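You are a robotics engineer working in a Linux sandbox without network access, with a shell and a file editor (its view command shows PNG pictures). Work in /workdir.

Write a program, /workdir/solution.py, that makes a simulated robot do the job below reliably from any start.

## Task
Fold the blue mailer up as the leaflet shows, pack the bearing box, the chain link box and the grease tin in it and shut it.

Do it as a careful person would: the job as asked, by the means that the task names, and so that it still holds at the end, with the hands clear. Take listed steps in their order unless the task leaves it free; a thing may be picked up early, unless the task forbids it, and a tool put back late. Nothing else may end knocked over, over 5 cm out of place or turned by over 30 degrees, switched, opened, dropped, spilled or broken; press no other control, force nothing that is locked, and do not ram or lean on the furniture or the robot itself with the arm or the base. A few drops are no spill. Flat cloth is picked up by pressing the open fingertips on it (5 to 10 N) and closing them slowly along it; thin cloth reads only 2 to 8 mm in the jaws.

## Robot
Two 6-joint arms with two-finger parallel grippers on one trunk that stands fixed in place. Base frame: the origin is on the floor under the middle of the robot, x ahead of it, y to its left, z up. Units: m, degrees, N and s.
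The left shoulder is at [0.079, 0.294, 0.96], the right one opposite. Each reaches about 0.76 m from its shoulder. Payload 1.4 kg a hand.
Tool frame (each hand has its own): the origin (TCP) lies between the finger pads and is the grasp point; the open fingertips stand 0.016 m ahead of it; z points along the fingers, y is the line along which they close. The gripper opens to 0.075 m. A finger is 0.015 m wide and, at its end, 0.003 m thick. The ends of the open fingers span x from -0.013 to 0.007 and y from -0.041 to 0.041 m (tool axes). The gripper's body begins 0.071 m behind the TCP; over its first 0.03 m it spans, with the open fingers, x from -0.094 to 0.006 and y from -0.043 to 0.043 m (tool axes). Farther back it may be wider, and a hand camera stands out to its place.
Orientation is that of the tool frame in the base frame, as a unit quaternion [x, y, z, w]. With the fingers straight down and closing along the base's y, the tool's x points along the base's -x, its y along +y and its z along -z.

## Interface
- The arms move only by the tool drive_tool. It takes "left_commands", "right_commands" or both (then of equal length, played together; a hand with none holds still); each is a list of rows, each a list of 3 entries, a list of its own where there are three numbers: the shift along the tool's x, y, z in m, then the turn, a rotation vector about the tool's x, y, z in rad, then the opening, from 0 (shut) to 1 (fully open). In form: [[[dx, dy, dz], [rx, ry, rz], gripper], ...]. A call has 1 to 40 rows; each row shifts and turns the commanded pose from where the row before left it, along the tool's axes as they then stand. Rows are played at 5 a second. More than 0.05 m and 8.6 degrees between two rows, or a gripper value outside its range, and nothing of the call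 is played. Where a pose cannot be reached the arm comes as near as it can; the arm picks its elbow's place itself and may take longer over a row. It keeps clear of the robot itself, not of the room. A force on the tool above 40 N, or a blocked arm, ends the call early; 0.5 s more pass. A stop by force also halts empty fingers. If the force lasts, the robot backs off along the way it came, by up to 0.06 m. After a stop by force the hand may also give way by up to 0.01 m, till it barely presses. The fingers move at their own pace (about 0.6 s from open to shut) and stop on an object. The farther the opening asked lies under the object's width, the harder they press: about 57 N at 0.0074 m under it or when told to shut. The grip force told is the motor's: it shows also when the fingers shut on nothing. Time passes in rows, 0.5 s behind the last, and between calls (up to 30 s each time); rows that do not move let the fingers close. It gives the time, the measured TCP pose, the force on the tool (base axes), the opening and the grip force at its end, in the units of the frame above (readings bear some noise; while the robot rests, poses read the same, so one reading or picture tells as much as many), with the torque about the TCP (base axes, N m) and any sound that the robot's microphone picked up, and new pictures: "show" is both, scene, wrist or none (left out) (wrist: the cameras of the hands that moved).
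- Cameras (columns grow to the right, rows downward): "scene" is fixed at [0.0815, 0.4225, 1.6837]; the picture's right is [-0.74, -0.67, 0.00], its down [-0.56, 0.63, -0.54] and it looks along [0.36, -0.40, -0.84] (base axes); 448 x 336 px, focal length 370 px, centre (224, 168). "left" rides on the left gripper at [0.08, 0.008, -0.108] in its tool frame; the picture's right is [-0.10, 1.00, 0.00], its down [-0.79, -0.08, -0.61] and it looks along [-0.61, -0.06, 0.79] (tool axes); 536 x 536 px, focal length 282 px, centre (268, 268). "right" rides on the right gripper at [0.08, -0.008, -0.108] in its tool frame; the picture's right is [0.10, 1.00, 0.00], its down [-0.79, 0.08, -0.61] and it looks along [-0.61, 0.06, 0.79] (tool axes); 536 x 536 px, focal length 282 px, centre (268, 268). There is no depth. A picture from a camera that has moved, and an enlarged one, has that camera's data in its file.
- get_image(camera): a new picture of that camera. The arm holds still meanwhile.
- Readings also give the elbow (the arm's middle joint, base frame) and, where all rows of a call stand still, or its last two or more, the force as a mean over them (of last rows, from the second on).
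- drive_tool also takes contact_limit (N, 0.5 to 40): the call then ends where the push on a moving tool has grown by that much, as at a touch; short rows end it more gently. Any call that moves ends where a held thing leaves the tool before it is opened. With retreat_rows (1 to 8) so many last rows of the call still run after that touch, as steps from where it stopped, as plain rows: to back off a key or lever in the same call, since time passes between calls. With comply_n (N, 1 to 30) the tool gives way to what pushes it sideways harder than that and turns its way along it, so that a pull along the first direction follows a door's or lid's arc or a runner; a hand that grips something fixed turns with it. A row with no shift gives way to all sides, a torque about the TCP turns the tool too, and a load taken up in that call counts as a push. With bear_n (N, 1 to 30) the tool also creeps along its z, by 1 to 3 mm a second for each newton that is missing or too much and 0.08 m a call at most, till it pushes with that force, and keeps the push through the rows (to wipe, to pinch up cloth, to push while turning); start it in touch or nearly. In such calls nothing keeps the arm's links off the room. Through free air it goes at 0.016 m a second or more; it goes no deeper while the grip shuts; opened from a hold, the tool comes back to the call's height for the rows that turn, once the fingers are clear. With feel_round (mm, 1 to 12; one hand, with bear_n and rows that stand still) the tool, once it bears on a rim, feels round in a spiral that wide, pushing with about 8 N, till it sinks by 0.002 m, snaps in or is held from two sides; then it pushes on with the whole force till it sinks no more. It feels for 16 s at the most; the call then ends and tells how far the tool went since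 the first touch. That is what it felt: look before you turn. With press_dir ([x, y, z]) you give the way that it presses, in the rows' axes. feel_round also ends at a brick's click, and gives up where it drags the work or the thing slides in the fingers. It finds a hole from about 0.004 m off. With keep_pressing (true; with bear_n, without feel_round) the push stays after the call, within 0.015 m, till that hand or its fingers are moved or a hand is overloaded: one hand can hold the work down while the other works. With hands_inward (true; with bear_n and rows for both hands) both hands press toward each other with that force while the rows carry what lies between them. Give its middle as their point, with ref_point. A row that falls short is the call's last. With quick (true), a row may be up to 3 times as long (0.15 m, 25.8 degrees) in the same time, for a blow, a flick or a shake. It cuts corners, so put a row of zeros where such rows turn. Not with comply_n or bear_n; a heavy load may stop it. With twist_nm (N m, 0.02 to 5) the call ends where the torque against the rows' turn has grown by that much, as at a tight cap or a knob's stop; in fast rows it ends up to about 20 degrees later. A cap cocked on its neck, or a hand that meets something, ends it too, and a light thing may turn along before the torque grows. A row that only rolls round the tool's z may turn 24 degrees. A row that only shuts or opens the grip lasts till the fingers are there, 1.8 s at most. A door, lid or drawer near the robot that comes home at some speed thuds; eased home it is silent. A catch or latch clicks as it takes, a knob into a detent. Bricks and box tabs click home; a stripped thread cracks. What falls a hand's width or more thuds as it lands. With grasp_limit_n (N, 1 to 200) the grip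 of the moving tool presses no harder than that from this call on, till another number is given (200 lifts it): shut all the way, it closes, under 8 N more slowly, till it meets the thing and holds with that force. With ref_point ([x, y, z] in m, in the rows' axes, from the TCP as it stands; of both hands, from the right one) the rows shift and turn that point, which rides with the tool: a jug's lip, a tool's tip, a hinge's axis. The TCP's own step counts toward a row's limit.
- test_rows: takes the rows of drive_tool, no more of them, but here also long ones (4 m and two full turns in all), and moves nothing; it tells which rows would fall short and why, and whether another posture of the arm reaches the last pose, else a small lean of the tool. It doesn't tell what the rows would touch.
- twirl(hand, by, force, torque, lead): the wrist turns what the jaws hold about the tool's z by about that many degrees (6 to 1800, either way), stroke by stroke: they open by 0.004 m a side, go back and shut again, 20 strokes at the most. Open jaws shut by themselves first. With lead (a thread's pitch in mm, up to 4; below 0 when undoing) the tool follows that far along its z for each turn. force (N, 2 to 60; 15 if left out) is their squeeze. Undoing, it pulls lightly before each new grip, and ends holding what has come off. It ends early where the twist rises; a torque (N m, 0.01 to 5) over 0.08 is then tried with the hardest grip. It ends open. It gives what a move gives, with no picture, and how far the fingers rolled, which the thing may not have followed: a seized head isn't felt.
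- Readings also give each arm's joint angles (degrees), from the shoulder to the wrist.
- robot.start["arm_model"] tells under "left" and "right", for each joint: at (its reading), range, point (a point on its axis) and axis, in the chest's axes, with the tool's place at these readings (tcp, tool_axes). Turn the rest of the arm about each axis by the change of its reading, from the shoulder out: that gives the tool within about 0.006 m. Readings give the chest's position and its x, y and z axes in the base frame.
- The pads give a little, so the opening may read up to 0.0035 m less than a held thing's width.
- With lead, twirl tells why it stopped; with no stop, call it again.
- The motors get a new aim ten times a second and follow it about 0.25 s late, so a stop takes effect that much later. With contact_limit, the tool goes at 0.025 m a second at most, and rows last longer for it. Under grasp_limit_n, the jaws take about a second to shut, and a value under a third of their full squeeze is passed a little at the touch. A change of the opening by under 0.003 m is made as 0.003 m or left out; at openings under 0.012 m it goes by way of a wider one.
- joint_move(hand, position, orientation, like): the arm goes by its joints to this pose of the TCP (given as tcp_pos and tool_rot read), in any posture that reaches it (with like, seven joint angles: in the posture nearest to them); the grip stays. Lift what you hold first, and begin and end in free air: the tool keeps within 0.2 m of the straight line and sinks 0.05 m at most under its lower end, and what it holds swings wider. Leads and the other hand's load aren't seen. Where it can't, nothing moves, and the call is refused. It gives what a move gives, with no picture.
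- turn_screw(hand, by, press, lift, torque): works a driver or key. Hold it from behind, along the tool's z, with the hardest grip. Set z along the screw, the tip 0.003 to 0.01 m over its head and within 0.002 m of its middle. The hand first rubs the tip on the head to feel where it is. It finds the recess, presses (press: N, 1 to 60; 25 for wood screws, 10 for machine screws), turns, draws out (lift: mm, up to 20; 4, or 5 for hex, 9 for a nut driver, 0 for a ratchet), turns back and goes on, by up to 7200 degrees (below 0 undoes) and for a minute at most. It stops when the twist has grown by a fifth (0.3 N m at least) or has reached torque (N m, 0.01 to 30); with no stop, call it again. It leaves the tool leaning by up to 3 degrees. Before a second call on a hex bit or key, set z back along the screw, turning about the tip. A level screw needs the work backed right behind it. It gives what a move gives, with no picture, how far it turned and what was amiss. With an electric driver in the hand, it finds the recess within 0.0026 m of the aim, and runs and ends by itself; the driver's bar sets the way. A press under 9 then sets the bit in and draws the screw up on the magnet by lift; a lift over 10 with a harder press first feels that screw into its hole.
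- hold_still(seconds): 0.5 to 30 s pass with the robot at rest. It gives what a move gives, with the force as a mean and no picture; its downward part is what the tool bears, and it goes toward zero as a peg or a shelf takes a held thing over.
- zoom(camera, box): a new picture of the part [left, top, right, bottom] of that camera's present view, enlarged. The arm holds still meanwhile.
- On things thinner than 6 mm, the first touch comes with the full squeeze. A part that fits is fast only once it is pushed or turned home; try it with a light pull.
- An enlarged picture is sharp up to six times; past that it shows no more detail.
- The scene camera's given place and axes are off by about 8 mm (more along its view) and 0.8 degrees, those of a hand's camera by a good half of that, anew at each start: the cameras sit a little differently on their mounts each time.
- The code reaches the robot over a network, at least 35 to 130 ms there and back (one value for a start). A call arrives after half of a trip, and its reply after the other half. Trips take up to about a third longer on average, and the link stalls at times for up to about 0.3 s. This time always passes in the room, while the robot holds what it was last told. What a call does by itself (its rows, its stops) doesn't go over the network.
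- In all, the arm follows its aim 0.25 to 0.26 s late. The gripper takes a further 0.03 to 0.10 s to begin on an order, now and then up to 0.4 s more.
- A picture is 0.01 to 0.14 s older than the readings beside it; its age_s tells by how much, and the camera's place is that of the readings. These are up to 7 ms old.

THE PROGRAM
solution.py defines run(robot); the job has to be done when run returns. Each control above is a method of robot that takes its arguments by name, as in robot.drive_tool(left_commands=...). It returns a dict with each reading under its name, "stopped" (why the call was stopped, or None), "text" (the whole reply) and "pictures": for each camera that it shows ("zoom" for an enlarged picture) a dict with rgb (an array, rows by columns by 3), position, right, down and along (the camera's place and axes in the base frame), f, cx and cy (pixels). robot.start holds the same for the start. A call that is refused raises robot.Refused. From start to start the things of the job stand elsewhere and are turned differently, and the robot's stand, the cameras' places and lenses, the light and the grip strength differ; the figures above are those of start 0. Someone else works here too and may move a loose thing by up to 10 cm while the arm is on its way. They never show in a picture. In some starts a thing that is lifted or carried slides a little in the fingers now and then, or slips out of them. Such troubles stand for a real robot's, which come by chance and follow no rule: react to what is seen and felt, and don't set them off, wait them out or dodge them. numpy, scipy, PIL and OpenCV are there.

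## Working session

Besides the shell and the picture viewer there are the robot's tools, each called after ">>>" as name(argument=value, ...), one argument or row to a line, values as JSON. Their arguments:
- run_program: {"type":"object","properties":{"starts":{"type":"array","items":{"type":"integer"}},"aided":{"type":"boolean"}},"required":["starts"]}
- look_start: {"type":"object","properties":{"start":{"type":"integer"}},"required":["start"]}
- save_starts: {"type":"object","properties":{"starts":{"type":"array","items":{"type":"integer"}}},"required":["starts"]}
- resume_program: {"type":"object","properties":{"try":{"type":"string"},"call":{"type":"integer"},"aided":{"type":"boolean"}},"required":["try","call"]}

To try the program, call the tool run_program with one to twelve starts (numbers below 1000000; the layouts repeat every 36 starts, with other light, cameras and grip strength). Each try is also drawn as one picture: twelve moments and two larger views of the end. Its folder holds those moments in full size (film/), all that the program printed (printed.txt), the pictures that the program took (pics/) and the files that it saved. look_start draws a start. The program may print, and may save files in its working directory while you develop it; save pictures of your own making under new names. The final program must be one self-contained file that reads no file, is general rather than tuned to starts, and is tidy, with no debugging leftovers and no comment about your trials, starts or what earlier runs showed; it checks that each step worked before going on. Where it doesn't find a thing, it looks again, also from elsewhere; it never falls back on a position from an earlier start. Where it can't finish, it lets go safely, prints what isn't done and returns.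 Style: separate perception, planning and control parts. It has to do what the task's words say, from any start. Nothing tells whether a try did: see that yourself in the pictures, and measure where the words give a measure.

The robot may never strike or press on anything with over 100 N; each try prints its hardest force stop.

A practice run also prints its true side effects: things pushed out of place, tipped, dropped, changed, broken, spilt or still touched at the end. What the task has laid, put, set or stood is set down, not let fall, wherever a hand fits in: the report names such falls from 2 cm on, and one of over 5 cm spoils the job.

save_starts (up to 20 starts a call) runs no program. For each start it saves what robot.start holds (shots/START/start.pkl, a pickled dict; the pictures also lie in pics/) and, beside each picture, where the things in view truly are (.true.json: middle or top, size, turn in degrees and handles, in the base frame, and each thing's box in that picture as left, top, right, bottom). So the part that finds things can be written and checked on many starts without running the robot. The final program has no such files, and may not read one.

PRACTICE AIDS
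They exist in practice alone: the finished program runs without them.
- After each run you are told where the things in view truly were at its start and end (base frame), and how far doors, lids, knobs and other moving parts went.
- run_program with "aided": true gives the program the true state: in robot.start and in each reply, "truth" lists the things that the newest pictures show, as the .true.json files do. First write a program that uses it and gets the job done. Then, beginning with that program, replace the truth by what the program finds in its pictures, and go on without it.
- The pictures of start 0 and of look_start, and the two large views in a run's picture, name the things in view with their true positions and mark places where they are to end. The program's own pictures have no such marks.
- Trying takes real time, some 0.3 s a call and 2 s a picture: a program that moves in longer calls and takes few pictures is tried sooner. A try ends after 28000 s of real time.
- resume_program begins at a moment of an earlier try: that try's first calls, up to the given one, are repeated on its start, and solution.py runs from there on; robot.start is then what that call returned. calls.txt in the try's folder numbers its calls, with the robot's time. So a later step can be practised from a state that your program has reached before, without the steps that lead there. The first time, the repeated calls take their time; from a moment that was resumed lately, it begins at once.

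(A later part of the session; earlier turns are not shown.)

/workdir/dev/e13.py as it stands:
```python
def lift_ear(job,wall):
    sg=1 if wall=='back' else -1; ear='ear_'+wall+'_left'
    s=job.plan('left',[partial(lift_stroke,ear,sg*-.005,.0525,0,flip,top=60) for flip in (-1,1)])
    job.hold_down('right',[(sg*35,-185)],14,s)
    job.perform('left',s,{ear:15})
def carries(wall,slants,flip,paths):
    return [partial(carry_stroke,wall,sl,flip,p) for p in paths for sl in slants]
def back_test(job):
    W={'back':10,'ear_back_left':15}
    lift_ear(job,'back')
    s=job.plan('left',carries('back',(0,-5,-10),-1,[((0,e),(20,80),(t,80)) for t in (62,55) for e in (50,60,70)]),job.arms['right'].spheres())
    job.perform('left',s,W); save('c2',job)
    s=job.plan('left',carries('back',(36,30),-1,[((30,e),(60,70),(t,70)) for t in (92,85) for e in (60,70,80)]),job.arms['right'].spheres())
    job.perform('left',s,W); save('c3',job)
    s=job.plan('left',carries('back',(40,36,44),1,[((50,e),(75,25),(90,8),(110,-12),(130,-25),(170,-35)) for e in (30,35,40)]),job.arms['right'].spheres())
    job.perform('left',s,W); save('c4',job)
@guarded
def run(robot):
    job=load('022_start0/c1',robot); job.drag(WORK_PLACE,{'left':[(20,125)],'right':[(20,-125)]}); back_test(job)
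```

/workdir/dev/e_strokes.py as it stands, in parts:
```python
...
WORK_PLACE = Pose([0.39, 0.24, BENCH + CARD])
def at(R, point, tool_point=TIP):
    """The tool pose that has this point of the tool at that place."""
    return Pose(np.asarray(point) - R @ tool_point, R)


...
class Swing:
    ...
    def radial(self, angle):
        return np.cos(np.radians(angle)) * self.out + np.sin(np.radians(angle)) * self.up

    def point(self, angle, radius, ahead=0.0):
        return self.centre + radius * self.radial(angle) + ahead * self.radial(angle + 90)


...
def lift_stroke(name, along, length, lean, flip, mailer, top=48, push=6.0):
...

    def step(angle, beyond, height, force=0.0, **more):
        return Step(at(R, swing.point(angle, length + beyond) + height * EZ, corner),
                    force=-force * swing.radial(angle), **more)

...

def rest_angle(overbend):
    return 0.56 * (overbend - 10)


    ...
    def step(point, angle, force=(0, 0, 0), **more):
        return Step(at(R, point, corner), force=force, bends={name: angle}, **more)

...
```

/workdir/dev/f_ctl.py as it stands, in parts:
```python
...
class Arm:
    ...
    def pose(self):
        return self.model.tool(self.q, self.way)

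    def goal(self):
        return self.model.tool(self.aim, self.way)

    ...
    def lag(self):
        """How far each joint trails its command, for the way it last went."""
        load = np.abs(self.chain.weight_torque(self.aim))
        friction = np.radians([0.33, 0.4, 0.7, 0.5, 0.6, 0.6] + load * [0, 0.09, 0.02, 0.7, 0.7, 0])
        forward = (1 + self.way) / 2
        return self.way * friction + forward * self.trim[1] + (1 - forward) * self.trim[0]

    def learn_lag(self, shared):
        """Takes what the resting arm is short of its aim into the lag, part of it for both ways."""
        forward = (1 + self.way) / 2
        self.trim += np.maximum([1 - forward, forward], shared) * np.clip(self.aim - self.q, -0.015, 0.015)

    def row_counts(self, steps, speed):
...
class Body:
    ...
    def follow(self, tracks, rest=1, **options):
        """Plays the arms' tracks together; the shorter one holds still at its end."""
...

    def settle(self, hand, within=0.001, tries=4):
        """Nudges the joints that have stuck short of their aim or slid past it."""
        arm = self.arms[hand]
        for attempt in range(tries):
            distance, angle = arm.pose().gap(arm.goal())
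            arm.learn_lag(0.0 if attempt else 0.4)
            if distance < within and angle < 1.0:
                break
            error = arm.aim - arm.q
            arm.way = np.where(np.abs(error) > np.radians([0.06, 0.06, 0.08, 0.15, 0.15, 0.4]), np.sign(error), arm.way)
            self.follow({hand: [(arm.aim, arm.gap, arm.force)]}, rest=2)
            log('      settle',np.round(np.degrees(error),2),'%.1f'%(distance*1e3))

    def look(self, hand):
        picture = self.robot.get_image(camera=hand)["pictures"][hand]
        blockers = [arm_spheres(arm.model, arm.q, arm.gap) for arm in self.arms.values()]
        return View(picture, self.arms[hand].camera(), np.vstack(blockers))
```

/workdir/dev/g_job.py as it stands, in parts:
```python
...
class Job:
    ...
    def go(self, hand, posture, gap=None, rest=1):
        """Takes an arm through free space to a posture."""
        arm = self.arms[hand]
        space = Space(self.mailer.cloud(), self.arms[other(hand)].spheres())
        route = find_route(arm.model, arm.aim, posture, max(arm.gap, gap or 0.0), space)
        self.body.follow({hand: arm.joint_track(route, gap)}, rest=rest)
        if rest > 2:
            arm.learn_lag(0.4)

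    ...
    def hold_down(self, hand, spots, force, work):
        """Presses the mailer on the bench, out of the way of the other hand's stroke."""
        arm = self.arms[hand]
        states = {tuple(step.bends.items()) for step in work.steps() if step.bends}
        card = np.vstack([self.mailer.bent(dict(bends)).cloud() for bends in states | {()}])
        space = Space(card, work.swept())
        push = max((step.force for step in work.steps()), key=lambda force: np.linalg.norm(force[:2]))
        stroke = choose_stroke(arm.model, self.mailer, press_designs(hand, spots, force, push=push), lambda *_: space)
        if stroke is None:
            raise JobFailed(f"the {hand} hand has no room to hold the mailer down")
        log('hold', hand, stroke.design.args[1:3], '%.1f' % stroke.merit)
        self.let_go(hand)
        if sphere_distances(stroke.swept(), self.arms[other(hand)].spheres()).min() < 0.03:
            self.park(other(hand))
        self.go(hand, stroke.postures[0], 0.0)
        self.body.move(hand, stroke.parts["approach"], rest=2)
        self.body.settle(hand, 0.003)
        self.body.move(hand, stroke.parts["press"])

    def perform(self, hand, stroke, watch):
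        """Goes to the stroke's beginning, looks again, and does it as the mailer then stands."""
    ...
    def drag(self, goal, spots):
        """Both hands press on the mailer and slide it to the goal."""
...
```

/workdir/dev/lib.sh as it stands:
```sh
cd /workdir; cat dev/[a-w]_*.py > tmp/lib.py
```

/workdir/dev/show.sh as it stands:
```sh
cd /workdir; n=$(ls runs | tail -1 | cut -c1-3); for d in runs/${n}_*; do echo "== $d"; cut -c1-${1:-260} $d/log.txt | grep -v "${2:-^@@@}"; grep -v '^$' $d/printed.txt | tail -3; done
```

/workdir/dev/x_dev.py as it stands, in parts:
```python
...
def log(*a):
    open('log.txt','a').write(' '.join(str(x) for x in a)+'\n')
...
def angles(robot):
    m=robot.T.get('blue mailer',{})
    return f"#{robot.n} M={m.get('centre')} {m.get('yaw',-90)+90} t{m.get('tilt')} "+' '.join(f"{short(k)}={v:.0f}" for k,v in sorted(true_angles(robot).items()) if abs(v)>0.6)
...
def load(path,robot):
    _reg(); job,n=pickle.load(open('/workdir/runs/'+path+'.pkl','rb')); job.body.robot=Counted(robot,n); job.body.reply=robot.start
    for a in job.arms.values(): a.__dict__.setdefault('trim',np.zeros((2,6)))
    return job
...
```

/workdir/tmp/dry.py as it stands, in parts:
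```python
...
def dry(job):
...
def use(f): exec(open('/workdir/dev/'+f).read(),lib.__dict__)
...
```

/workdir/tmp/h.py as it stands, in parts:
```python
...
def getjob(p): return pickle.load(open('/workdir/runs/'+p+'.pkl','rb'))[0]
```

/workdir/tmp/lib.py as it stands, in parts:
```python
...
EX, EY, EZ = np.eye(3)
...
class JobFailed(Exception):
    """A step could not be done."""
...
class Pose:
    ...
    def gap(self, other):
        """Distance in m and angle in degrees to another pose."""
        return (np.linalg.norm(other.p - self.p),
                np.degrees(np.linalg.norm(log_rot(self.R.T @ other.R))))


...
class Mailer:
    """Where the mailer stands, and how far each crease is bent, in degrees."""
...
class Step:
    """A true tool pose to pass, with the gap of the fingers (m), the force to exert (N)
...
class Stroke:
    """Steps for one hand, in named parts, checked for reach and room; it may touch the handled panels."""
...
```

```bash
cd /workdir; python3 - <<'E'
s=open('/workdir/dev/e_strokes.py').read()
a=s.index("    def step(angle, beyond, height, force=0.0, **more):"); b=s.index("def rest_angle")
s=s[:a]+'''    def step(angle, beyond, height, force=0.0, down=0.0, **more):
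        return Step(at(R, swing.point(angle, length + beyond) + height * EZ, corner),
                    force=-force * swing.radial(angle) - down * EZ, **more)

    return Stroke(
        approach=[step(0, 0.005, 0.04, gap=0.0), step(0, 0.005, 0.006)],
        touch=[step(0, 0.005, -0.002, speed=0.015), step(0, 0.005, -0.0025, down=3),
               step(0, -0.004, -0.0025, push + 1, down=1.2, speed=0.01)],
        work=[step(0, -0.004, -0.0015, push + 1, speed=0.002)]
        + [step(a, -0.004, -0.0015, push, speed=0.008 + a / 1200, bends={name: a}) for a in range(3, top + 1, 3)],
        leave=[step(top, 0.004, 0), step(top - 10, 0.012, 0, bends={name: rest_angle(top)}), step(top - 10, 0.02, 0.02)])


'''+s[b:]
open('/workdir/dev/e_strokes.py','w').write(s)
s=open('/workdir/dev/f_ctl.py').read()
a=s.index('    def settle('); b=s.index('    def look(')
s=s[:a]+'''    def settle(self, hand, within=0.003):
        """Nudges the joints that have stuck well short of their aim or slid past it."""
        arm = self.arms[hand]
        for _ in range(2):
            arm.learn_lag()
            if arm.pose().gap(arm.goal())[0] < within:
                break
            error = arm.aim - arm.q
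            log('      settle',np.round(np.degrees(error),2),'%.1f'%(arm.pose().gap(arm.goal())[0]*1e3))
            arm.way = np.where(error * arm.way > 0, np.sign(error), 0.6 * np.sign(error) * (np.abs(error) > 0.003))
            self.follow({hand: [(arm.aim, arm.gap, arm.force)]}, rest=2)

'''+s[b:]
s=s.replace('''    def learn_lag(self, shared):
        """Takes what the resting arm is short of its aim into the lag, part of it for both ways."""
        forward = (1 + self.way) / 2
        self.trim += np.maximum([1 - forward, forward], shared) * np.clip(self.aim - self.q, -0.015, 0.015)
''','''    def learn_lag(self):
        """Takes most of what the resting arm is short of its aim into the lag."""
        self.trim += (0.5 + 0.25 * np.array([-self.way, self.way])) * np.clip(self.aim - self.q, -0.012, 0.012)
''')
open('/workdir/dev/f_ctl.py','w').write(s)
s=open('/workdir/dev/g_job.py').read()
s=s.replace("arm.learn_lag(0.4)","arm.learn_lag()").replace("self.body.settle(hand, 0.003)","self.body.settle(hand, 0.005)")
open('/workdir/dev/g_job.py','w').write(s)
s=open('/workdir/dev/e13.py').read()
s=s.replace("job=load('022_start0/c1',robot); job.drag(WORK_PLACE,{'left':[(20,125)],'right':[(20,-125)]}); back_test(job)","job=load('028_start0/c2',robot); job.mailer=Mailer(job.mailer.pose); job.arms['left'].trim*=0; back_test(job)")
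s=s.replace("    job.perform('left',s,{ear:15})\n","    job.perform('left',s,{ear:15})\n    if job.mailer.angles[ear]<15: raise JobFailed('no lift')\n")
open('/workdir/dev/e13.py','w').write(s)
E
cat > tmp/d.sh <<'E'
# dry-run then build
cd /workdir; sh dev/lib.sh; cat > tmp/t2.py <<EOF
from dry import *
use('$1'); lib.load=lambda p,r:dry(getjob(p)); lib.run(None)
EOF
cd tmp; python3 t2.py 2>&1 | tail -${2:-6} | cut -c1-220; cd ..; sh dev/mk.sh dev/$1
E
sh tmp/d.sh e13.py
```

```text
    ~~~^^^^^^^^^^
  File "/workdir/tmp/dry.py", line 13, in use
    def use(f): exec(open('/workdir/dev/'+f).read(),lib.__dict__)
                ~~~~^^^^^^^^^^^^^^^^^^^^^^^^^^^^^^^^^^^^^^^^^^^^^
  File "<string>", line 18, in <module>
NameError: name 'guarded' is not defined
```

>>> resume_program(
  try="028_start0",
  call=104,
  aided=true,
)

```text
start 0: the program ran to its end; ended at 271 s after 33 calls; force stops 0; side effects: spares mailer right inner is still touched; picture: runs/030_start0/film.png
truly, at the start (base frame, m): blue mailer middle [0.488, 0.246, 0.741], turned -85.0 degrees; bearing box middle [0.511, -0.099, 0.752], turned -27.0 degrees; blue mailer inside top [0.492, 0.246, 0.743], turned -85.0 degrees; chain link box middle [0.473, -0.162, 0.752], turned -34.0 degrees; grease tin middle [0.436, -0.224, 0.753], turned -31.0 degrees; blue mailer front wall middle [0.401, 0.238, 0.741], turned to 0.0 degrees (shut 90.0, open 0.0); blue mailer right front ear middle [0.412, 0.124, 0.741], turned to -0.0 degrees (shut 90.0, open 0.0); blue mailer left front ear middle [0.392, 0.353, 0.741], turned to -0.0 degrees (shut 90.0, open 0.0); blue mailer right outer wall middle [0.499, 0.121, 0.741], turned to -0.0 degrees (shut 90.0, open 0.0); blue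 mailer right wall top middle [0.502, 0.087, 0.741], turned to 0.0 degrees (shut 90.0, open 0.0); blue mailer left outer wall middle [0.477, 0.37, 0.741], turned to -0.0 degrees (shut 90.0, open 0.0); blue mailer right inner wall middle [0.505, 0.053, 0.741], turned to 0.0 degrees (shut 90.0, open 0.0); blue mailer back wall middle [0.576, 0.254, 0.741], turned to -0.0 degrees (shut 90.0, open 0.0); blue mailer left wall top middle [0.474, 0.405, 0.741], turned to 0.0 degrees (shut 90.0, open 0.0); blue mailer right back ear middle [0.584, 0.139, 0.741], turned to 0.0 degrees (shut 90.0, open 0.0); blue mailer left inner wall middle [0.471, 0.439, 0.741], turned to 0.0 degrees (shut 90.0, open 0.0)
truly, at the end (base frame, m): blue mailer middle [0.401, 0.237, 0.742], turned -91.0 degrees; bearing box middle [0.511, -0.099, 0.752], turned -27.0 degrees; blue mailer inside top [0.405, 0.237, 0.743], turned -91.0 degrees; chain link box middle [0.473, -0.162, 0.752], turned -34.0 degrees; grease tin middle [0.436, -0.224, 0.753], turned -31.0 degrees; blue mailer right inner wall middle [0.399, 0.043, 0.741], turned to 0.3 degrees (shut 90.0, open 0.0); blue mailer right wall top middle [0.4, 0.077, 0.741], turned to -0.3 degrees (shut 90.0, open 0.0); blue mailer left back ear middle [0.474, 0.344, 0.773], turned to 45.1 degrees (shut 90.0, open 0.0); blue mailer right outer wall middle [0.4, 0.112, 0.742], turned to -0.0 degrees (shut 90.0, open 0.0); blue mailer right back ear middle [0.482, 0.121, 0.758], turned to 0.2 degrees (shut 90.0, open 0.0); blue mailer left outer wall middle [0.402, 0.362, 0.742], turned to 0.0 degrees (shut 90.0, open 0.0); blue mailer left lid wing middle [0.558, 0.34, 0.805], turned to 0.1 degrees (shut 90.0, open 0.0); blue mailer left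 wall top middle [0.402, 0.397, 0.742], turned to 0.1 degrees (shut 90.0, open 0.0); blue mailer back wall middle [0.484, 0.236, 0.759], turned to 32.8 degrees (shut 90.0, open 0.0); blue mailer left inner wall middle [0.403, 0.431, 0.742], turned to -0.0 degrees (shut 90.0, open 0.0); blue mailer right front ear middle [0.313, 0.122, 0.742], turned to 0.8 degrees (shut 90.0, open 0.0)
truly, parts that move: blue mailer front wall turns from 90 (shut) to 0 (open) degrees: 0 at the start, 0 to 0 on the way, 0 at the end; blue mailer right front ear turns from 90 (shut) to 0 (open) degrees: -0 at the start, -0 to 0.8 on the way, 0.8 at the end; blue mailer left front ear turns from 90 (shut) to 0 (open) degrees: -0 at the start, -0 to -0 on the way, 0 at the end; blue mailer right outer wall turns from 90 (shut) to 0 (open) degrees: -0 at the start, -0.1 to 0.8 on the way, -0 at the end; blue mailer right wall top turns from 90 (shut) to 0 (open) degrees: 0 at the start, -0.3 to 0 on the way, -0.3 at the end; blue mailer left outer wall turns from 90 (shut) to 0 (open) degrees: -0 at the start, -0 to 0.1 on the way, 0 at the end; blue mailer right inner wall turns from 90 (shut) to 0 (open) degrees: 0 at the start, 0 to 0.3 on the way, 0.3 at the end; blue mailer back wall turns from 90 (shut) to 0 (open) degrees: -0 at the start, -0.1 to 79.1 on the way, 32.8 at the end
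```

```bash
cd /workdir; sh dev/show.sh 170
```

```text
== runs/030_start0
plan left lift_stroke ('ear_back_left', -0.005, 0.0525, 0, -1) 26.8
hold right (array([ 0.035, -0.185,  0.   ]), (0, 0, -90)) 15.0
  see#110 [0.3946 0.2334] -1.9 104/120 ebL=1(0) | M=[0.403, 0.237, 0.742] -1.0 t0 
    approach left err [-0.8 -0.9 -0.2] F [-0.1, 0.4, 0.6] #111 M=[0.403, 0.237, 0.742] -1.0 t0 
    touch left err [ 0.9 -0.3  1.8] F [4.7, 7.9, 0.5] #112 M=[0.403, 0.237, 0.742] -1.0 t0 
    work left err [ 0.2  6.9 -3.4] F [-0.4, 4.2, 1.5] #113 M=[0.403, 0.237, 0.742] -1.0 t0 ebL=49
    leave left err [-1.8  0.3 -2. ] F [-0.9, -1.2, -2.0] #114 M=[0.403, 0.237, 0.742] -1.0 t0 ebL=22
  see#116 [0.3958 0.2324] -1.4 111/117 84/105 ebL=21(22) | M=[0.403, 0.237, 0.742] -1.0 t0 ebL=22
plan left carry_stroke ('back', -5, -1, ((0, 60), (20, 80), (55, 80))) 13.8
  see#118 [0.3953 0.2321] -1.7 133/145 back=-0(nan) ebL=21(22) | M=[0.403, 0.237, 0.742] -1.0 t0 ebL=22
    approach left err [-1.3 -0.2 -1.2] F [3.9, 2.8, -0.4] #119 M=[0.403, 0.237, 0.742] -1.0 t0 ebL=22
    grasp left err [1.3 2.5 3.5] F [2.5, 3.3, -1.0] #120 M=[0.403, 0.237, 0.742] -1.0 t0 ebL=59
    work left err [-2.4  3.2  1.7] F [-0.6, -0.1, 6.2] #121 M=[0.403, 0.237, 0.742] -1.0 t0 back=54 ebL=81
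    back left err [0.1 0.2 4.2] F [-3.1, -0.8, 2.5] #122 M=[0.403, 0.237, 0.742] -1.0 t0 back=25 ebL=79
    release left err [-0.9  3.6  1.7] F [-3.1, 0.2, 0.1] #123 M=[0.403, 0.237, 0.742] -1.0 t0 back=23 ebL=64
    leave left err [-2.9 -0.3 -1.1] F [1.8, -0.3, -0.7] #124 M=[0.403, 0.237, 0.742] -1.0 t0 back=21 ebL=44
  see#126 [0.3961 0.2323] -1.5 149/161 74/97 back=20(21) ebL=44(44) | M=[0.403, 0.237, 0.742] -1.0 t0 back=21 ebL=44
CHECKPOINT c2 126 t 245.3
plan left carry_stroke ('back', 30, -1, ((30, 80), (60, 70), (85, 70))) 8.0
  see#128 [0.3964 0.2328] -1.6 90/107 back=21(nan) ebL=44(44) | M=[0.403, 0.237, 0.742] -1.0 t0 ebL=44
      settle [ 0.21  0.26 -2.02  0.61  0.04  0.21] 7.9
    approach left err [-2.1 -0.4 -1.9] F [-3.9, -0.6, 0.2] #130 M=[0.403, 0.237, 0.742] -1.0 t0 back=21 ebL=44
    grasp left err [-0.6  0.5  0.1] F [6.2, 2.1, 0.1] #131 M=[0.402, 0.237, 0.742] -1.0 t0 back=15 ebL=80
    work left err [-2.2  2.2  0.3] F [1.7, 0.7, 3.1] #132 M=[0.401, 0.237, 0.742] -1.0 t0 back=79 ebL=71
    back left err [-1.9 -0.5  1.2] F [-3.3, -0.1, 0.9] #133 M=[0.401, 0.237, 0.743] -1.0 t1 back=37 ebL=75 outerR=1
    release left err [-1.   0.9  0.6] F [-4.0, -0.1, 0.7] #134 M=[0.401, 0.237, 0.742] -1.0 t0 back=35 ebL=64
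    leave left err [-3.1 -0.3 -1.4] F [3.3, 0.4, -0.9] #135 M=[0.401, 0.237, 0.742] -1.0 t0 back=33 ebL=45 efR=1
  see#137 [0.3939 0.2327] -0.9 96/160 83/105 back=32(33) ebL=76(45) | M=[0.401, 0.237, 0.742] -1.0 t0 back=33 ebL=45 efR=1
CHECKPOINT c3 137 t 271.2
Traceback (most recent call last):
  File "solution.py", line 1484, in run
    try: f(robot)
         ~^^^^^^^
  File "solution.py", line 1506, in run
    job=load('028_start0/c2',robot); job.mailer=Mailer(job.mailer.pose); job.arms['left'].trim*=0; back_test(job)
                                                                                                   ~~~~~~~~~^^^^^
  File "solution.py", line 1502, in back_test
    s=job.plan('left',carries('back',(40,36,44),1,[((50,e),(75,25),(90,8),(110,-12),(130,-25),(170,-35)) for e in (30,35,40)]),job.arms['right'].spheres())
  File "solution.py", line 1348, in plan
    raise JobFailed(f"the {hand} hand has no room to work")
<run_path>.JobFailed: the left hand has no room to work
```

```bash
cd /workdir; ls; ls dev tmp; wc -l dev/*.py; cat dev/mk.sh dev/show.sh dev/lib.sh tmp/d.sh
```

```text
__pycache__
dev
pics
runs
shots
solution.py
start0
tmp
dev:
a_base.py
b_model.py
c_arm.py
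d_see.py
e1.py
e10.py
e11.py
e12.py
e13.py
e14.py
e15.py
e2.py
e3.py
e4.py
e5.py
e6.py
e7.py
e8.py
e9.py
e_plan.py
e_strokes.py
f_ctl.py
fit0.py
g_job.py
kin.py
lib.sh
lib0.py
lib1.py
mk.sh
model.py
mont.py
show.sh
x_dev.py
y_cal.py
y_prim.py

tmp:
a.png
cal.py
cal2.py
carry.py
d.sh
dry.py
ext.py
fing.py
geo.py
h.py
kp.py
lib.py
m.png
reach.py
rect.png
rect.py
sc0.png
sc1.png
t.py
t2.py
tab.py
tips.py
top.png
top.py
   109 dev/a_base.py
   164 dev/b_model.py
   141 dev/c_arm.py
   331 dev/d_see.py
    20 dev/e1.py
     8 dev/e10.py
    25 dev/e11.py
     8 dev/e12.py
    20 dev/e13.py
    21 dev/e14.py
    25 dev/e15.py
    16 dev/e2.py
    21 dev/e3.py
    14 dev/e4.py
     8 dev/e5.py
    43 dev/e6.py
    22 dev/e7.py
    15 dev/e8.py
    12 dev/e9.py
   207 dev/e_plan.py
   187 dev/e_strokes.py
   173 dev/f_ctl.py
    46 dev/fit0.py
   127 dev/g_job.py
    27 dev/kin.py
    37 dev/lib0.py
    77 dev/lib1.py
    21 dev/model.py
    11 dev/mont.py
    47 dev/x_dev.py
    53 dev/y_cal.py
    31 dev/y_prim.py
  2067 total
cd /workdir; cat dev/[a-w]_*.py dev/x_dev.py "$@" > solution.py; python3 -m py_compile solution.py
cd /workdir; n=$(ls runs | tail -1 | cut -c1-3); for d in runs/${n}_*; do echo "== $d"; cut -c1-${1:-260} $d/log.txt | grep -v "${2:-^@@@}"; grep -v '^$' $d/printed.txt | tail -3; done
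cd /workdir; cat dev/[a-w]_*.py > tmp/lib.py
# dry-run then build
cd /workdir; sh dev/lib.sh; cat > tmp/t2.py <<EOF
from dry import *
use('$1'); lib.load=lambda p,r:dry(getjob(p)); lib.run(None)
EOF
cd tmp; python3 t2.py 2>&1 | tail -${2:-6} | cut -c1-220; cd ..; sh dev/mk.sh dev/$1
```

```bash
cd /workdir; cat dev/a_base.py dev/b_model.py dev/c_arm.py
```

```text
"""Fold the blue roll-end mailer, pack the three spares into it and shut it."""
from functools import partial
from itertools import product

import cv2
import numpy as np
from scipy.ndimage import map_coordinates
from scipy.spatial import ConvexHull, cKDTree
from scipy.spatial.transform import Rotation

HANDS = ("left", "right")
MM = 1e-3
EX, EY, EZ = np.eye(3)
FULL_GAP = 0.075
BENCH = 0.74


def other(hand):
    return HANDS[1 - HANDS.index(hand)]


class JobFailed(Exception):
    """A step could not be done."""


# =============================================================================
# Geometry
# =============================================================================

def unit(v):
    v = np.asarray(v, float)
    return v / np.linalg.norm(v)


def skew(v):
    return np.array([[0, -v[2], v[1]], [v[2], 0, -v[0]], [-v[1], v[0], 0.0]])


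def exp_rot(v):
    angle = np.linalg.norm(v)
    if angle < 1e-12:
        return np.eye(3)
    k = skew(np.asarray(v) / angle)
    return np.eye(3) + np.sin(angle) * k + (1 - np.cos(angle)) * k @ k


def log_rot(m):
    v = np.array([m[2, 1] - m[1, 2], m[0, 2] - m[2, 0], m[1, 0] - m[0, 1]]) / 2
    sine, cosine = np.linalg.norm(v), (np.trace(m) - 1) / 2
    if cosine < -0.9:
        return Rotation.from_matrix(m).as_rotvec()
    return v if sine < 1e-12 else v * np.arctan2(sine, cosine) / sine


def turn(axis, degrees):
    return exp_rot(unit(axis) * np.radians(degrees))


def tool_axes(z, x):
    """Tool orientation with the fingers along z and the camera side toward x."""
    z = unit(z)
    x = unit(np.asarray(x, float) - z * np.dot(x, z))
    return np.column_stack([x, np.cross(z, x), z])


def wrap(degrees, period=360.0):
    return (degrees + period / 2) % period - period / 2


def heading(v):
    return np.degrees(np.arctan2(v[1], v[0]))


class Pose:
    """A rigid transform: position p and orientation R."""

    def __init__(self, p=(0, 0, 0), R=None):
        self.p = np.array(p, float)
        self.R = np.eye(3) if R is None else np.array(R, float)

    def __matmul__(self, other):
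        if isinstance(other, Pose):
            return Pose(self.p + self.R @ other.p, self.R @ other.R)
        return np.asarray(other, float) @ self.R.T + self.p

    def inverse(self):
        return Pose(-self.R.T @ self.p, self.R.T)

    def shifted(self, d):
        return Pose(self.p + d, self.R)

    def toward(self, other, share):
        return Pose(self.p + share * (other.p - self.p),
                    self.R @ exp_rot(share * log_rot(self.R.T @ other.R)))

    def gap(self, other):
        """Distance in m and angle in degrees to another pose."""
        return (np.linalg.norm(other.p - self.p),
                np.degrees(np.linalg.norm(log_rot(self.R.T @ other.R))))


def about(point, axis, degrees):
    R = turn(axis, degrees)
    return Pose(point - R @ np.asarray(point, float), R)


DOWN = tool_axes(-EZ, -EX)


# =============================================================================
# The mailer: its own frame has the origin on the middle of the floor's upper
# face, x toward the lid, y to the left and z up.
# =============================================================================

CARD = 0.003
HALF_DEPTH, HALF_WIDTH, WALL = 0.0564, 0.0933, 0.0628


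def in_outline(outline, point):
    return cv2.pointPolygonTest((outline[:, :2] / MM).astype("f4"),
                                (float(point[0] / MM), float(point[1] / MM)), False) >= 0


def outline_samples(outline, spacing):
    """Points along an outline and the outward normals there."""
    for a, b in zip(outline, np.roll(outline, -1, 0)):
        length = np.linalg.norm(b - a)
        if length < 0.006:
            continue
        along = (b - a) / length
        normal = np.cross(along, EZ)
        if in_outline(outline, (a + b) / 2 + normal * 0.5 * MM):
            normal = -normal
        for s in np.linspace(0.002, length - 0.002, max(2, int(length / spacing))):
            yield a + along * s, normal


class Panel:
    """A flat piece of the blank, hinged to its parent; a positive angle folds it up."""

    def __init__(self, parent, hinge, axis, outline):
        self.parent = parent
        self.hinge = np.r_[np.array(hinge) * MM, -CARD / 2]
        self.axis = np.r_[axis, 0.0]
        self.outline = np.c_[np.array(outline, float) * MM, np.zeros(len(outline))]
        hull = ConvexHull(self.outline[:, :2]).equations
        self.normals = np.vstack([EZ, -EZ, np.c_[hull[:, :2], np.zeros(len(hull))]])
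        self.offsets = np.r_[0, CARD, -hull[:, 2]]
        low, high = self.outline.min(0), self.outline.max(0)
        grid = np.mgrid[low[0]:high[0]:0.006, low[1]:high[1]:0.006].reshape(2, -1).T
        self.cloud = np.array([np.r_[p, 0] for p in grid if self.covers(p)]
                              + [p for p, _ in outline_samples(self.outline, 0.005)]) - EZ * CARD / 2

    def covers(self, point):
        return in_outline(self.outline, point)


def _mirrored(points):
    return [(x, -y) for x, y in points]


def _both_sides(half):
    return half + _mirrored(half)[::-1]


def _blank():
    panels = {
        "floor": Panel(None, (0, 0), (1, 0), _both_sides([(-56.4, 93.3), (56.4, 93.3)])),
        "front": Panel("floor", (-56.4, 0), (0, 1), _both_sides(
            [(-108.6, 3), (-111, 8.5), (-119, 11.4), (-119, 90), (-56.4, 90)])),
        "back": Panel("floor", (56.4, 0), (0, -1), _both_sides([(56.4, 90), (119.3, 90)])),
        "lid": Panel("back", (119.3, 0), (0, -1), _both_sides([(119.3, 82.3), (228.6, 82.3)])),
        "tuck": Panel("lid", (228.6, 0), (0, -1), _both_sides(
            [(228.6, 77.3), (265, 77.3), (273, 75.6), (280, 71), (284.4, 64), (286, 56)])),
    }
    ear = [(59.5, 89.9), (59.5, 138.3), (64, 142.4), (101, 142.4), (115.2, 117), (117, 89.9)]
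    sides = [
        ("ear_back", "back", (88, 89.9), ear),
        ("ear_front", "front", (-88, 89.9), [(-x, y) for x, y in ear]),
        ("outer", "floor", (0, 93.3), [(-56.4, 93.3), (-57.8, 98), (-57.8, 156.3),
                                       (57.8, 156.3), (57.8, 98), (56.4, 93.3)]),
        ("top", "outer", (0, 156.3), [(-53.7, 156.3), (-53.7, 163), (53.7, 163), (53.7, 156.3)]),
        ("inner", "top", (0, 163), [(-53.7, 163), (-50.5, 223.8), (50.5, 223.8), (53.7, 163)]),
        ("wing", "lid", (174, 81.6), [(122, 81.6), (123, 89), (127, 99.3), (136, 112.7),
                                      (149.7, 124.5), (168.5, 135.9), (203.4, 135.9), (222, 81.6)]),
    ]
    for side in (1, -1):
        for name, parent, (x, y), outline in sides:
            panels[sided(name, side)] = Panel(
                parent if parent in panels else sided(parent, side), (x, side * y), (side, 0),
                outline if side > 0 else _mirrored(outline))
    return panels


def sided(name, side):
    return name + ("_left" if side > 0 else "_right")


PANELS = _blank()
SLOTS = [np.array([(sx * x, sy * y, 0) for x, y in ((18, 84.6), (41.6, 84.6), (41.6, 89), (18, 89))]) * MM
         for sx in (1, -1) for sy in (1, -1)]


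def lineage(name):
    """The panel and those between it and the floor."""
    return [] if name == "floor" else [name] + lineage(PANELS[name].parent)


def _cut_edges(name):
    """Points on the panel's cut edges, on both its faces, and the edges' directions there."""
    joined = [q for other, q in PANELS.items() if q.parent == name or other == PANELS[name].parent]
    samples = [(p, n) for p, n in outline_samples(PANELS[name].outline, 0.005)
               if not any(q.covers(p + n * 0.0015) for q in joined)
               and not (abs(p[1]) > 0.22 and 0.016 < abs(p[0]) < 0.044)
               and not (name == "front" and abs(p[1]) < 0.013)]
    points = np.reshape([p for p, _ in samples], (-1, 3))
    along = np.cross(np.reshape([n for _, n in samples], (-1, 3)), EZ)
    return np.vstack([points, points - EZ * CARD]), np.vstack([along, along])


CUT_EDGES = {name: _cut_edges(name) for name in PANELS}


class Mailer:
    """Where the mailer stands, and how far each crease is bent, in degrees."""

    def __init__(self, pose, angles=None):
        self.pose, self.angles = pose, {name: 0.0 for name in PANELS if name != "floor"} | (angles or {})
        self.panels = {"floor": pose}
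        for name, angle in self.angles.items():
            panel = PANELS[name]
            self.panels[name] = self.panels[panel.parent] @ about(panel.hinge, panel.axis, angle)

    def bent(self, angles):
        return Mailer(self.pose, self.angles | angles)

    def placed(self, pose):
        return Mailer(pose, self.angles)

    def crease(self, name):
        """A point on the panel's hinge and the hinge's axis, in the base frame."""
        return self.panels[name] @ PANELS[name].hinge, self.panels[name].R @ PANELS[name].axis

    def cloud(self, without=()):
        return np.vstack([self.panels[name] @ panel.cloud for name, panel in PANELS.items() if name not in without])

    def cast(self, origin, rays):
        """How far along each ray the card lies, and whether it shows a blue face there."""
        depth, blue = np.full(len(rays), np.inf), np.zeros(len(rays), bool)
        for name, panel in PANELS.items():
            pose = self.panels[name]
            closing = rays @ pose.R @ panel.normals.T + 1e-12
            crossing = (panel.offsets - panel.normals @ (pose.inverse() @ origin)) / closing
            entry = np.where(closing < 0, crossing, -np.inf)
            near = entry.max(1)
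            hit = (near > 0) & (near < np.minimum(depth, np.where(closing > 0, crossing, np.inf).min(1)))
            depth[hit], blue[hit] = near[hit], entry[hit].argmax(1) < 2
        return depth, blue


def _flat_rim():
    rim = [(p, -n) for slot in SLOTS for p, n in outline_samples(slot, 0.005)]
    for panel in PANELS.values():
        for p, n in outline_samples(panel.outline, 0.005):
            at_tab = abs(p[1]) > 0.22 and 0.016 < abs(p[0]) < 0.044
            if not at_tab and not any(q.covers(p + n * 0.004) for q in PANELS.values()):
                rim.append((p, n))
    return np.array([p for p, _ in rim]), np.array([n for _, n in rim])


FLAT_RIM = _flat_rim()


# =============================================================================
# Arm model: nominal kinematics, and the errors that are measured anew each time
# =============================================================================

MOVING_JOINTS = [0, 1, 3, 4, 5, 6]


def joint_reading(reply, hand):
    return np.radians(np.array(reply[hand + "_joint angles"])[MOVING_JOINTS])


def pose_reading(reply, hand):
    return Pose(reply[hand + "_tcp_pos"], Rotation.from_quat(reply[hand + "_tool_rot"]).as_matrix())


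def picture_pose(picture):
    axes = np.column_stack([picture["right"], picture["down"], picture["along"]])
    return Pose(picture["position"], Rotation.from_matrix(axes).as_matrix())


class Chain:
    """The arm as its motors see it."""

    LINK_MASS = np.array([1.2, 1.0, 0.45, 0.4, 0.6])
    STIFFNESS = np.array([80.0, 80.0, 80.0, 10.0, 10.0, 10.0])

    def __init__(self, start, hand):
        model, chest = start["arm_model"][hand], np.array(start["chest position"])
        self.home = np.radians(np.array(model["at"])[MOVING_JOINTS])
        self.limits = np.radians(np.array(model["range"])[MOVING_JOINTS])
        self.limits[2, 0] = np.radians(20)
        self.points = np.array(model["point"])[MOVING_JOINTS] + chest
        self.axes = np.array([unit(a) for a in np.array(model["axis"])[MOVING_JOINTS]])
        self.tool = Pose(np.array(model["tcp"]) + chest,
                         Rotation.from_matrix(np.array(model["tool_axes"]).T).as_matrix())
        self._k = np.array([skew(a) for a in self.axes])
        self._kk = self._k @ self._k

    def forward(self, q):
        """The tool's pose, and each joint's point and axis."""
        d = (q - self.home)[:, None, None]
        turns = np.eye(3) + np.sin(d) * self._k + (1 - np.cos(d)) * self._kk
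        R, t = np.eye(3), np.zeros(3)
        points, axes = np.empty((6, 3)), np.empty((6, 3))
        for i in range(6):
            points[i], axes[i] = R @ self.points[i] + t, R @ self.axes[i]
            R = R @ turns[i]
            t = points[i] - R @ self.points[i]
        return Pose(R @ self.tool.p + t, R @ self.tool.R), points, axes

    def jacobian(self, q, at=None):
        pose, points, axes = self.forward(q)
        return pose, np.vstack([np.cross(axes, (pose.p if at is None else at) - points).T, axes.T])

    def weight_torque(self, q):
        """Roughly what the arm's own weight puts on each joint, in N m."""
        pose, points, axes = self.forward(q)
        centres = np.vstack([(points[1:4] + points[2:5]) / 2, points[5], pose @ [-0.04, 0, -0.1]])
        mass = np.cumsum(self.LINK_MASS[::-1])[::-1]
        moment = np.cumsum((centres * self.LINK_MASS[:, None])[::-1], 0)[::-1]
        arm = moment - mass[:, None] * points[1:]
        return np.r_[0, 9.81 * (arm[:, 0] * axes[1:, 1] - arm[:, 1] * axes[1:, 0])]

    def lead(self, q, force):
        """How far the command must lie beyond q for the tool to exert this force, as far as is safe."""
        if not force.any():
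            return np.zeros(6)
        lead = self.jacobian(q)[1][:3].T @ force / self.STIFFNESS
        return lead / max(1.0, np.abs(lead).max() / np.radians(9))

    def inverse(self, goal, seed, margin=0.0, steps=40):
        """Joint angles for a pose, and what is left of the error in m."""
        low, high = self.limits[:, 0] + margin, self.limits[:, 1] - margin
        q = np.clip(seed, low, high)
        for _ in range(steps):
            pose, jac = self.jacobian(q)
            error = np.r_[goal.p - pose.p, 0.2 * log_rot(goal.R @ pose.R.T)]
            if error @ error < 1e-10:
                break
            jac[3:] *= 0.2
            step = jac.T @ np.linalg.solve(jac @ jac.T + 5e-5 * np.eye(6), error)
            before, q = q, np.clip(q + step * min(1.0, 0.5 / np.abs(step).max()), low, high)
            if np.abs(q - before).max() < 2e-5:
                break
        return q, np.linalg.norm(error)


class ArmModel:
    """Where the tool and its camera truly are, given the motors' readings.

    The errors are, six numbers each: joint offsets, the arm's footing, the camera's
    mount, the joints' sag under weight, and their play."""

    PRIOR = np.r_[np.zeros(18), np.radians([0, 0.04, 0.1, 1.0, 1.5, 1.3]),
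                  np.radians([0.17, 0.1, 0.07, 0.13, 0.17, 0.3])]
    SPREAD = np.r_[np.radians([0.5, 0.6, 0.7, 2.5, 2.0, 1.5]),
                   np.radians([0.4, 0.8, 0.4]), [0.012, 0.012, 0.008],
                   np.radians([0.45, 0.45, 0.45]), [0.005, 0.005, 0.005],
                   np.radians([1e-3, 0.04, 0.08, 0.3, 0.5, 0.6]),
                   np.radians([0.04, 0.04, 0.04, 0.05, 0.06, 0.08])]

    def __init__(self, start, hand):
        self.chain = Chain(start, hand)
        self.mount = pose_reading(start, hand).inverse() @ picture_pose(start["pictures"][hand])
        self.errors = self.PRIOR.copy()

    def _footing(self):
        R, base = exp_rot(self.errors[6:9]), self.chain.points[0]
        return Pose(base - R @ base + self.errors[9:12], R)

    def _bend(self, q, way):
        return self.errors[:6] + self.errors[18:24] * self.chain.weight_torque(q) - self.errors[24:] * way

    def true_mount(self):
        return Pose(self.mount.p + self.errors[15:18], exp_rot(self.errors[12:15]) @ self.mount.R)

    def tool(self, q, way=0.0):
        """way: for each joint, the sign of its last motion."""
        return self._footing() @ self.chain.forward(q + self._bend(q, way))[0]

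    def camera(self, q, way=0.0):
        return self.tool(q, way) @ self.true_mount()

    def camera_jacobian(self, q, way):
        """The camera's shift and turn in the base frame for a change of each error."""
        tool, camera = self.tool(q, way), self.camera(q, way)
        joints = self.chain.jacobian(q + self._bend(q, way), at=self._footing().inverse() @ camera.p)[1]
        zero, eye = np.zeros((3, 3)), np.eye(3)
        footing = np.block([[-skew(camera.p - self.chain.points[0]), eye], [eye, zero]])
        mount = np.block([[zero, tool.R], [tool.R, zero]])
        return np.hstack([joints, footing, mount, joints * self.chain.weight_torque(q), -joints * way])

    def solve(self, goal, seed, way=0.0, margin=np.radians(3)):
        """The readings at which the tool truly has this pose, and the miss in m."""
        goal = self._footing().inverse() @ goal
        bent, miss = self.chain.inverse(goal, seed + self._bend(seed, way), steps=30, margin=-0.1)
        q = bent - self._bend(bent - self.errors[:6], way)
        over = np.maximum(self.chain.limits[:, 0] + margin - q, q - self.chain.limits[:, 1] + margin)
        return q, miss + 0.2 * max(0.0, over.max())
```

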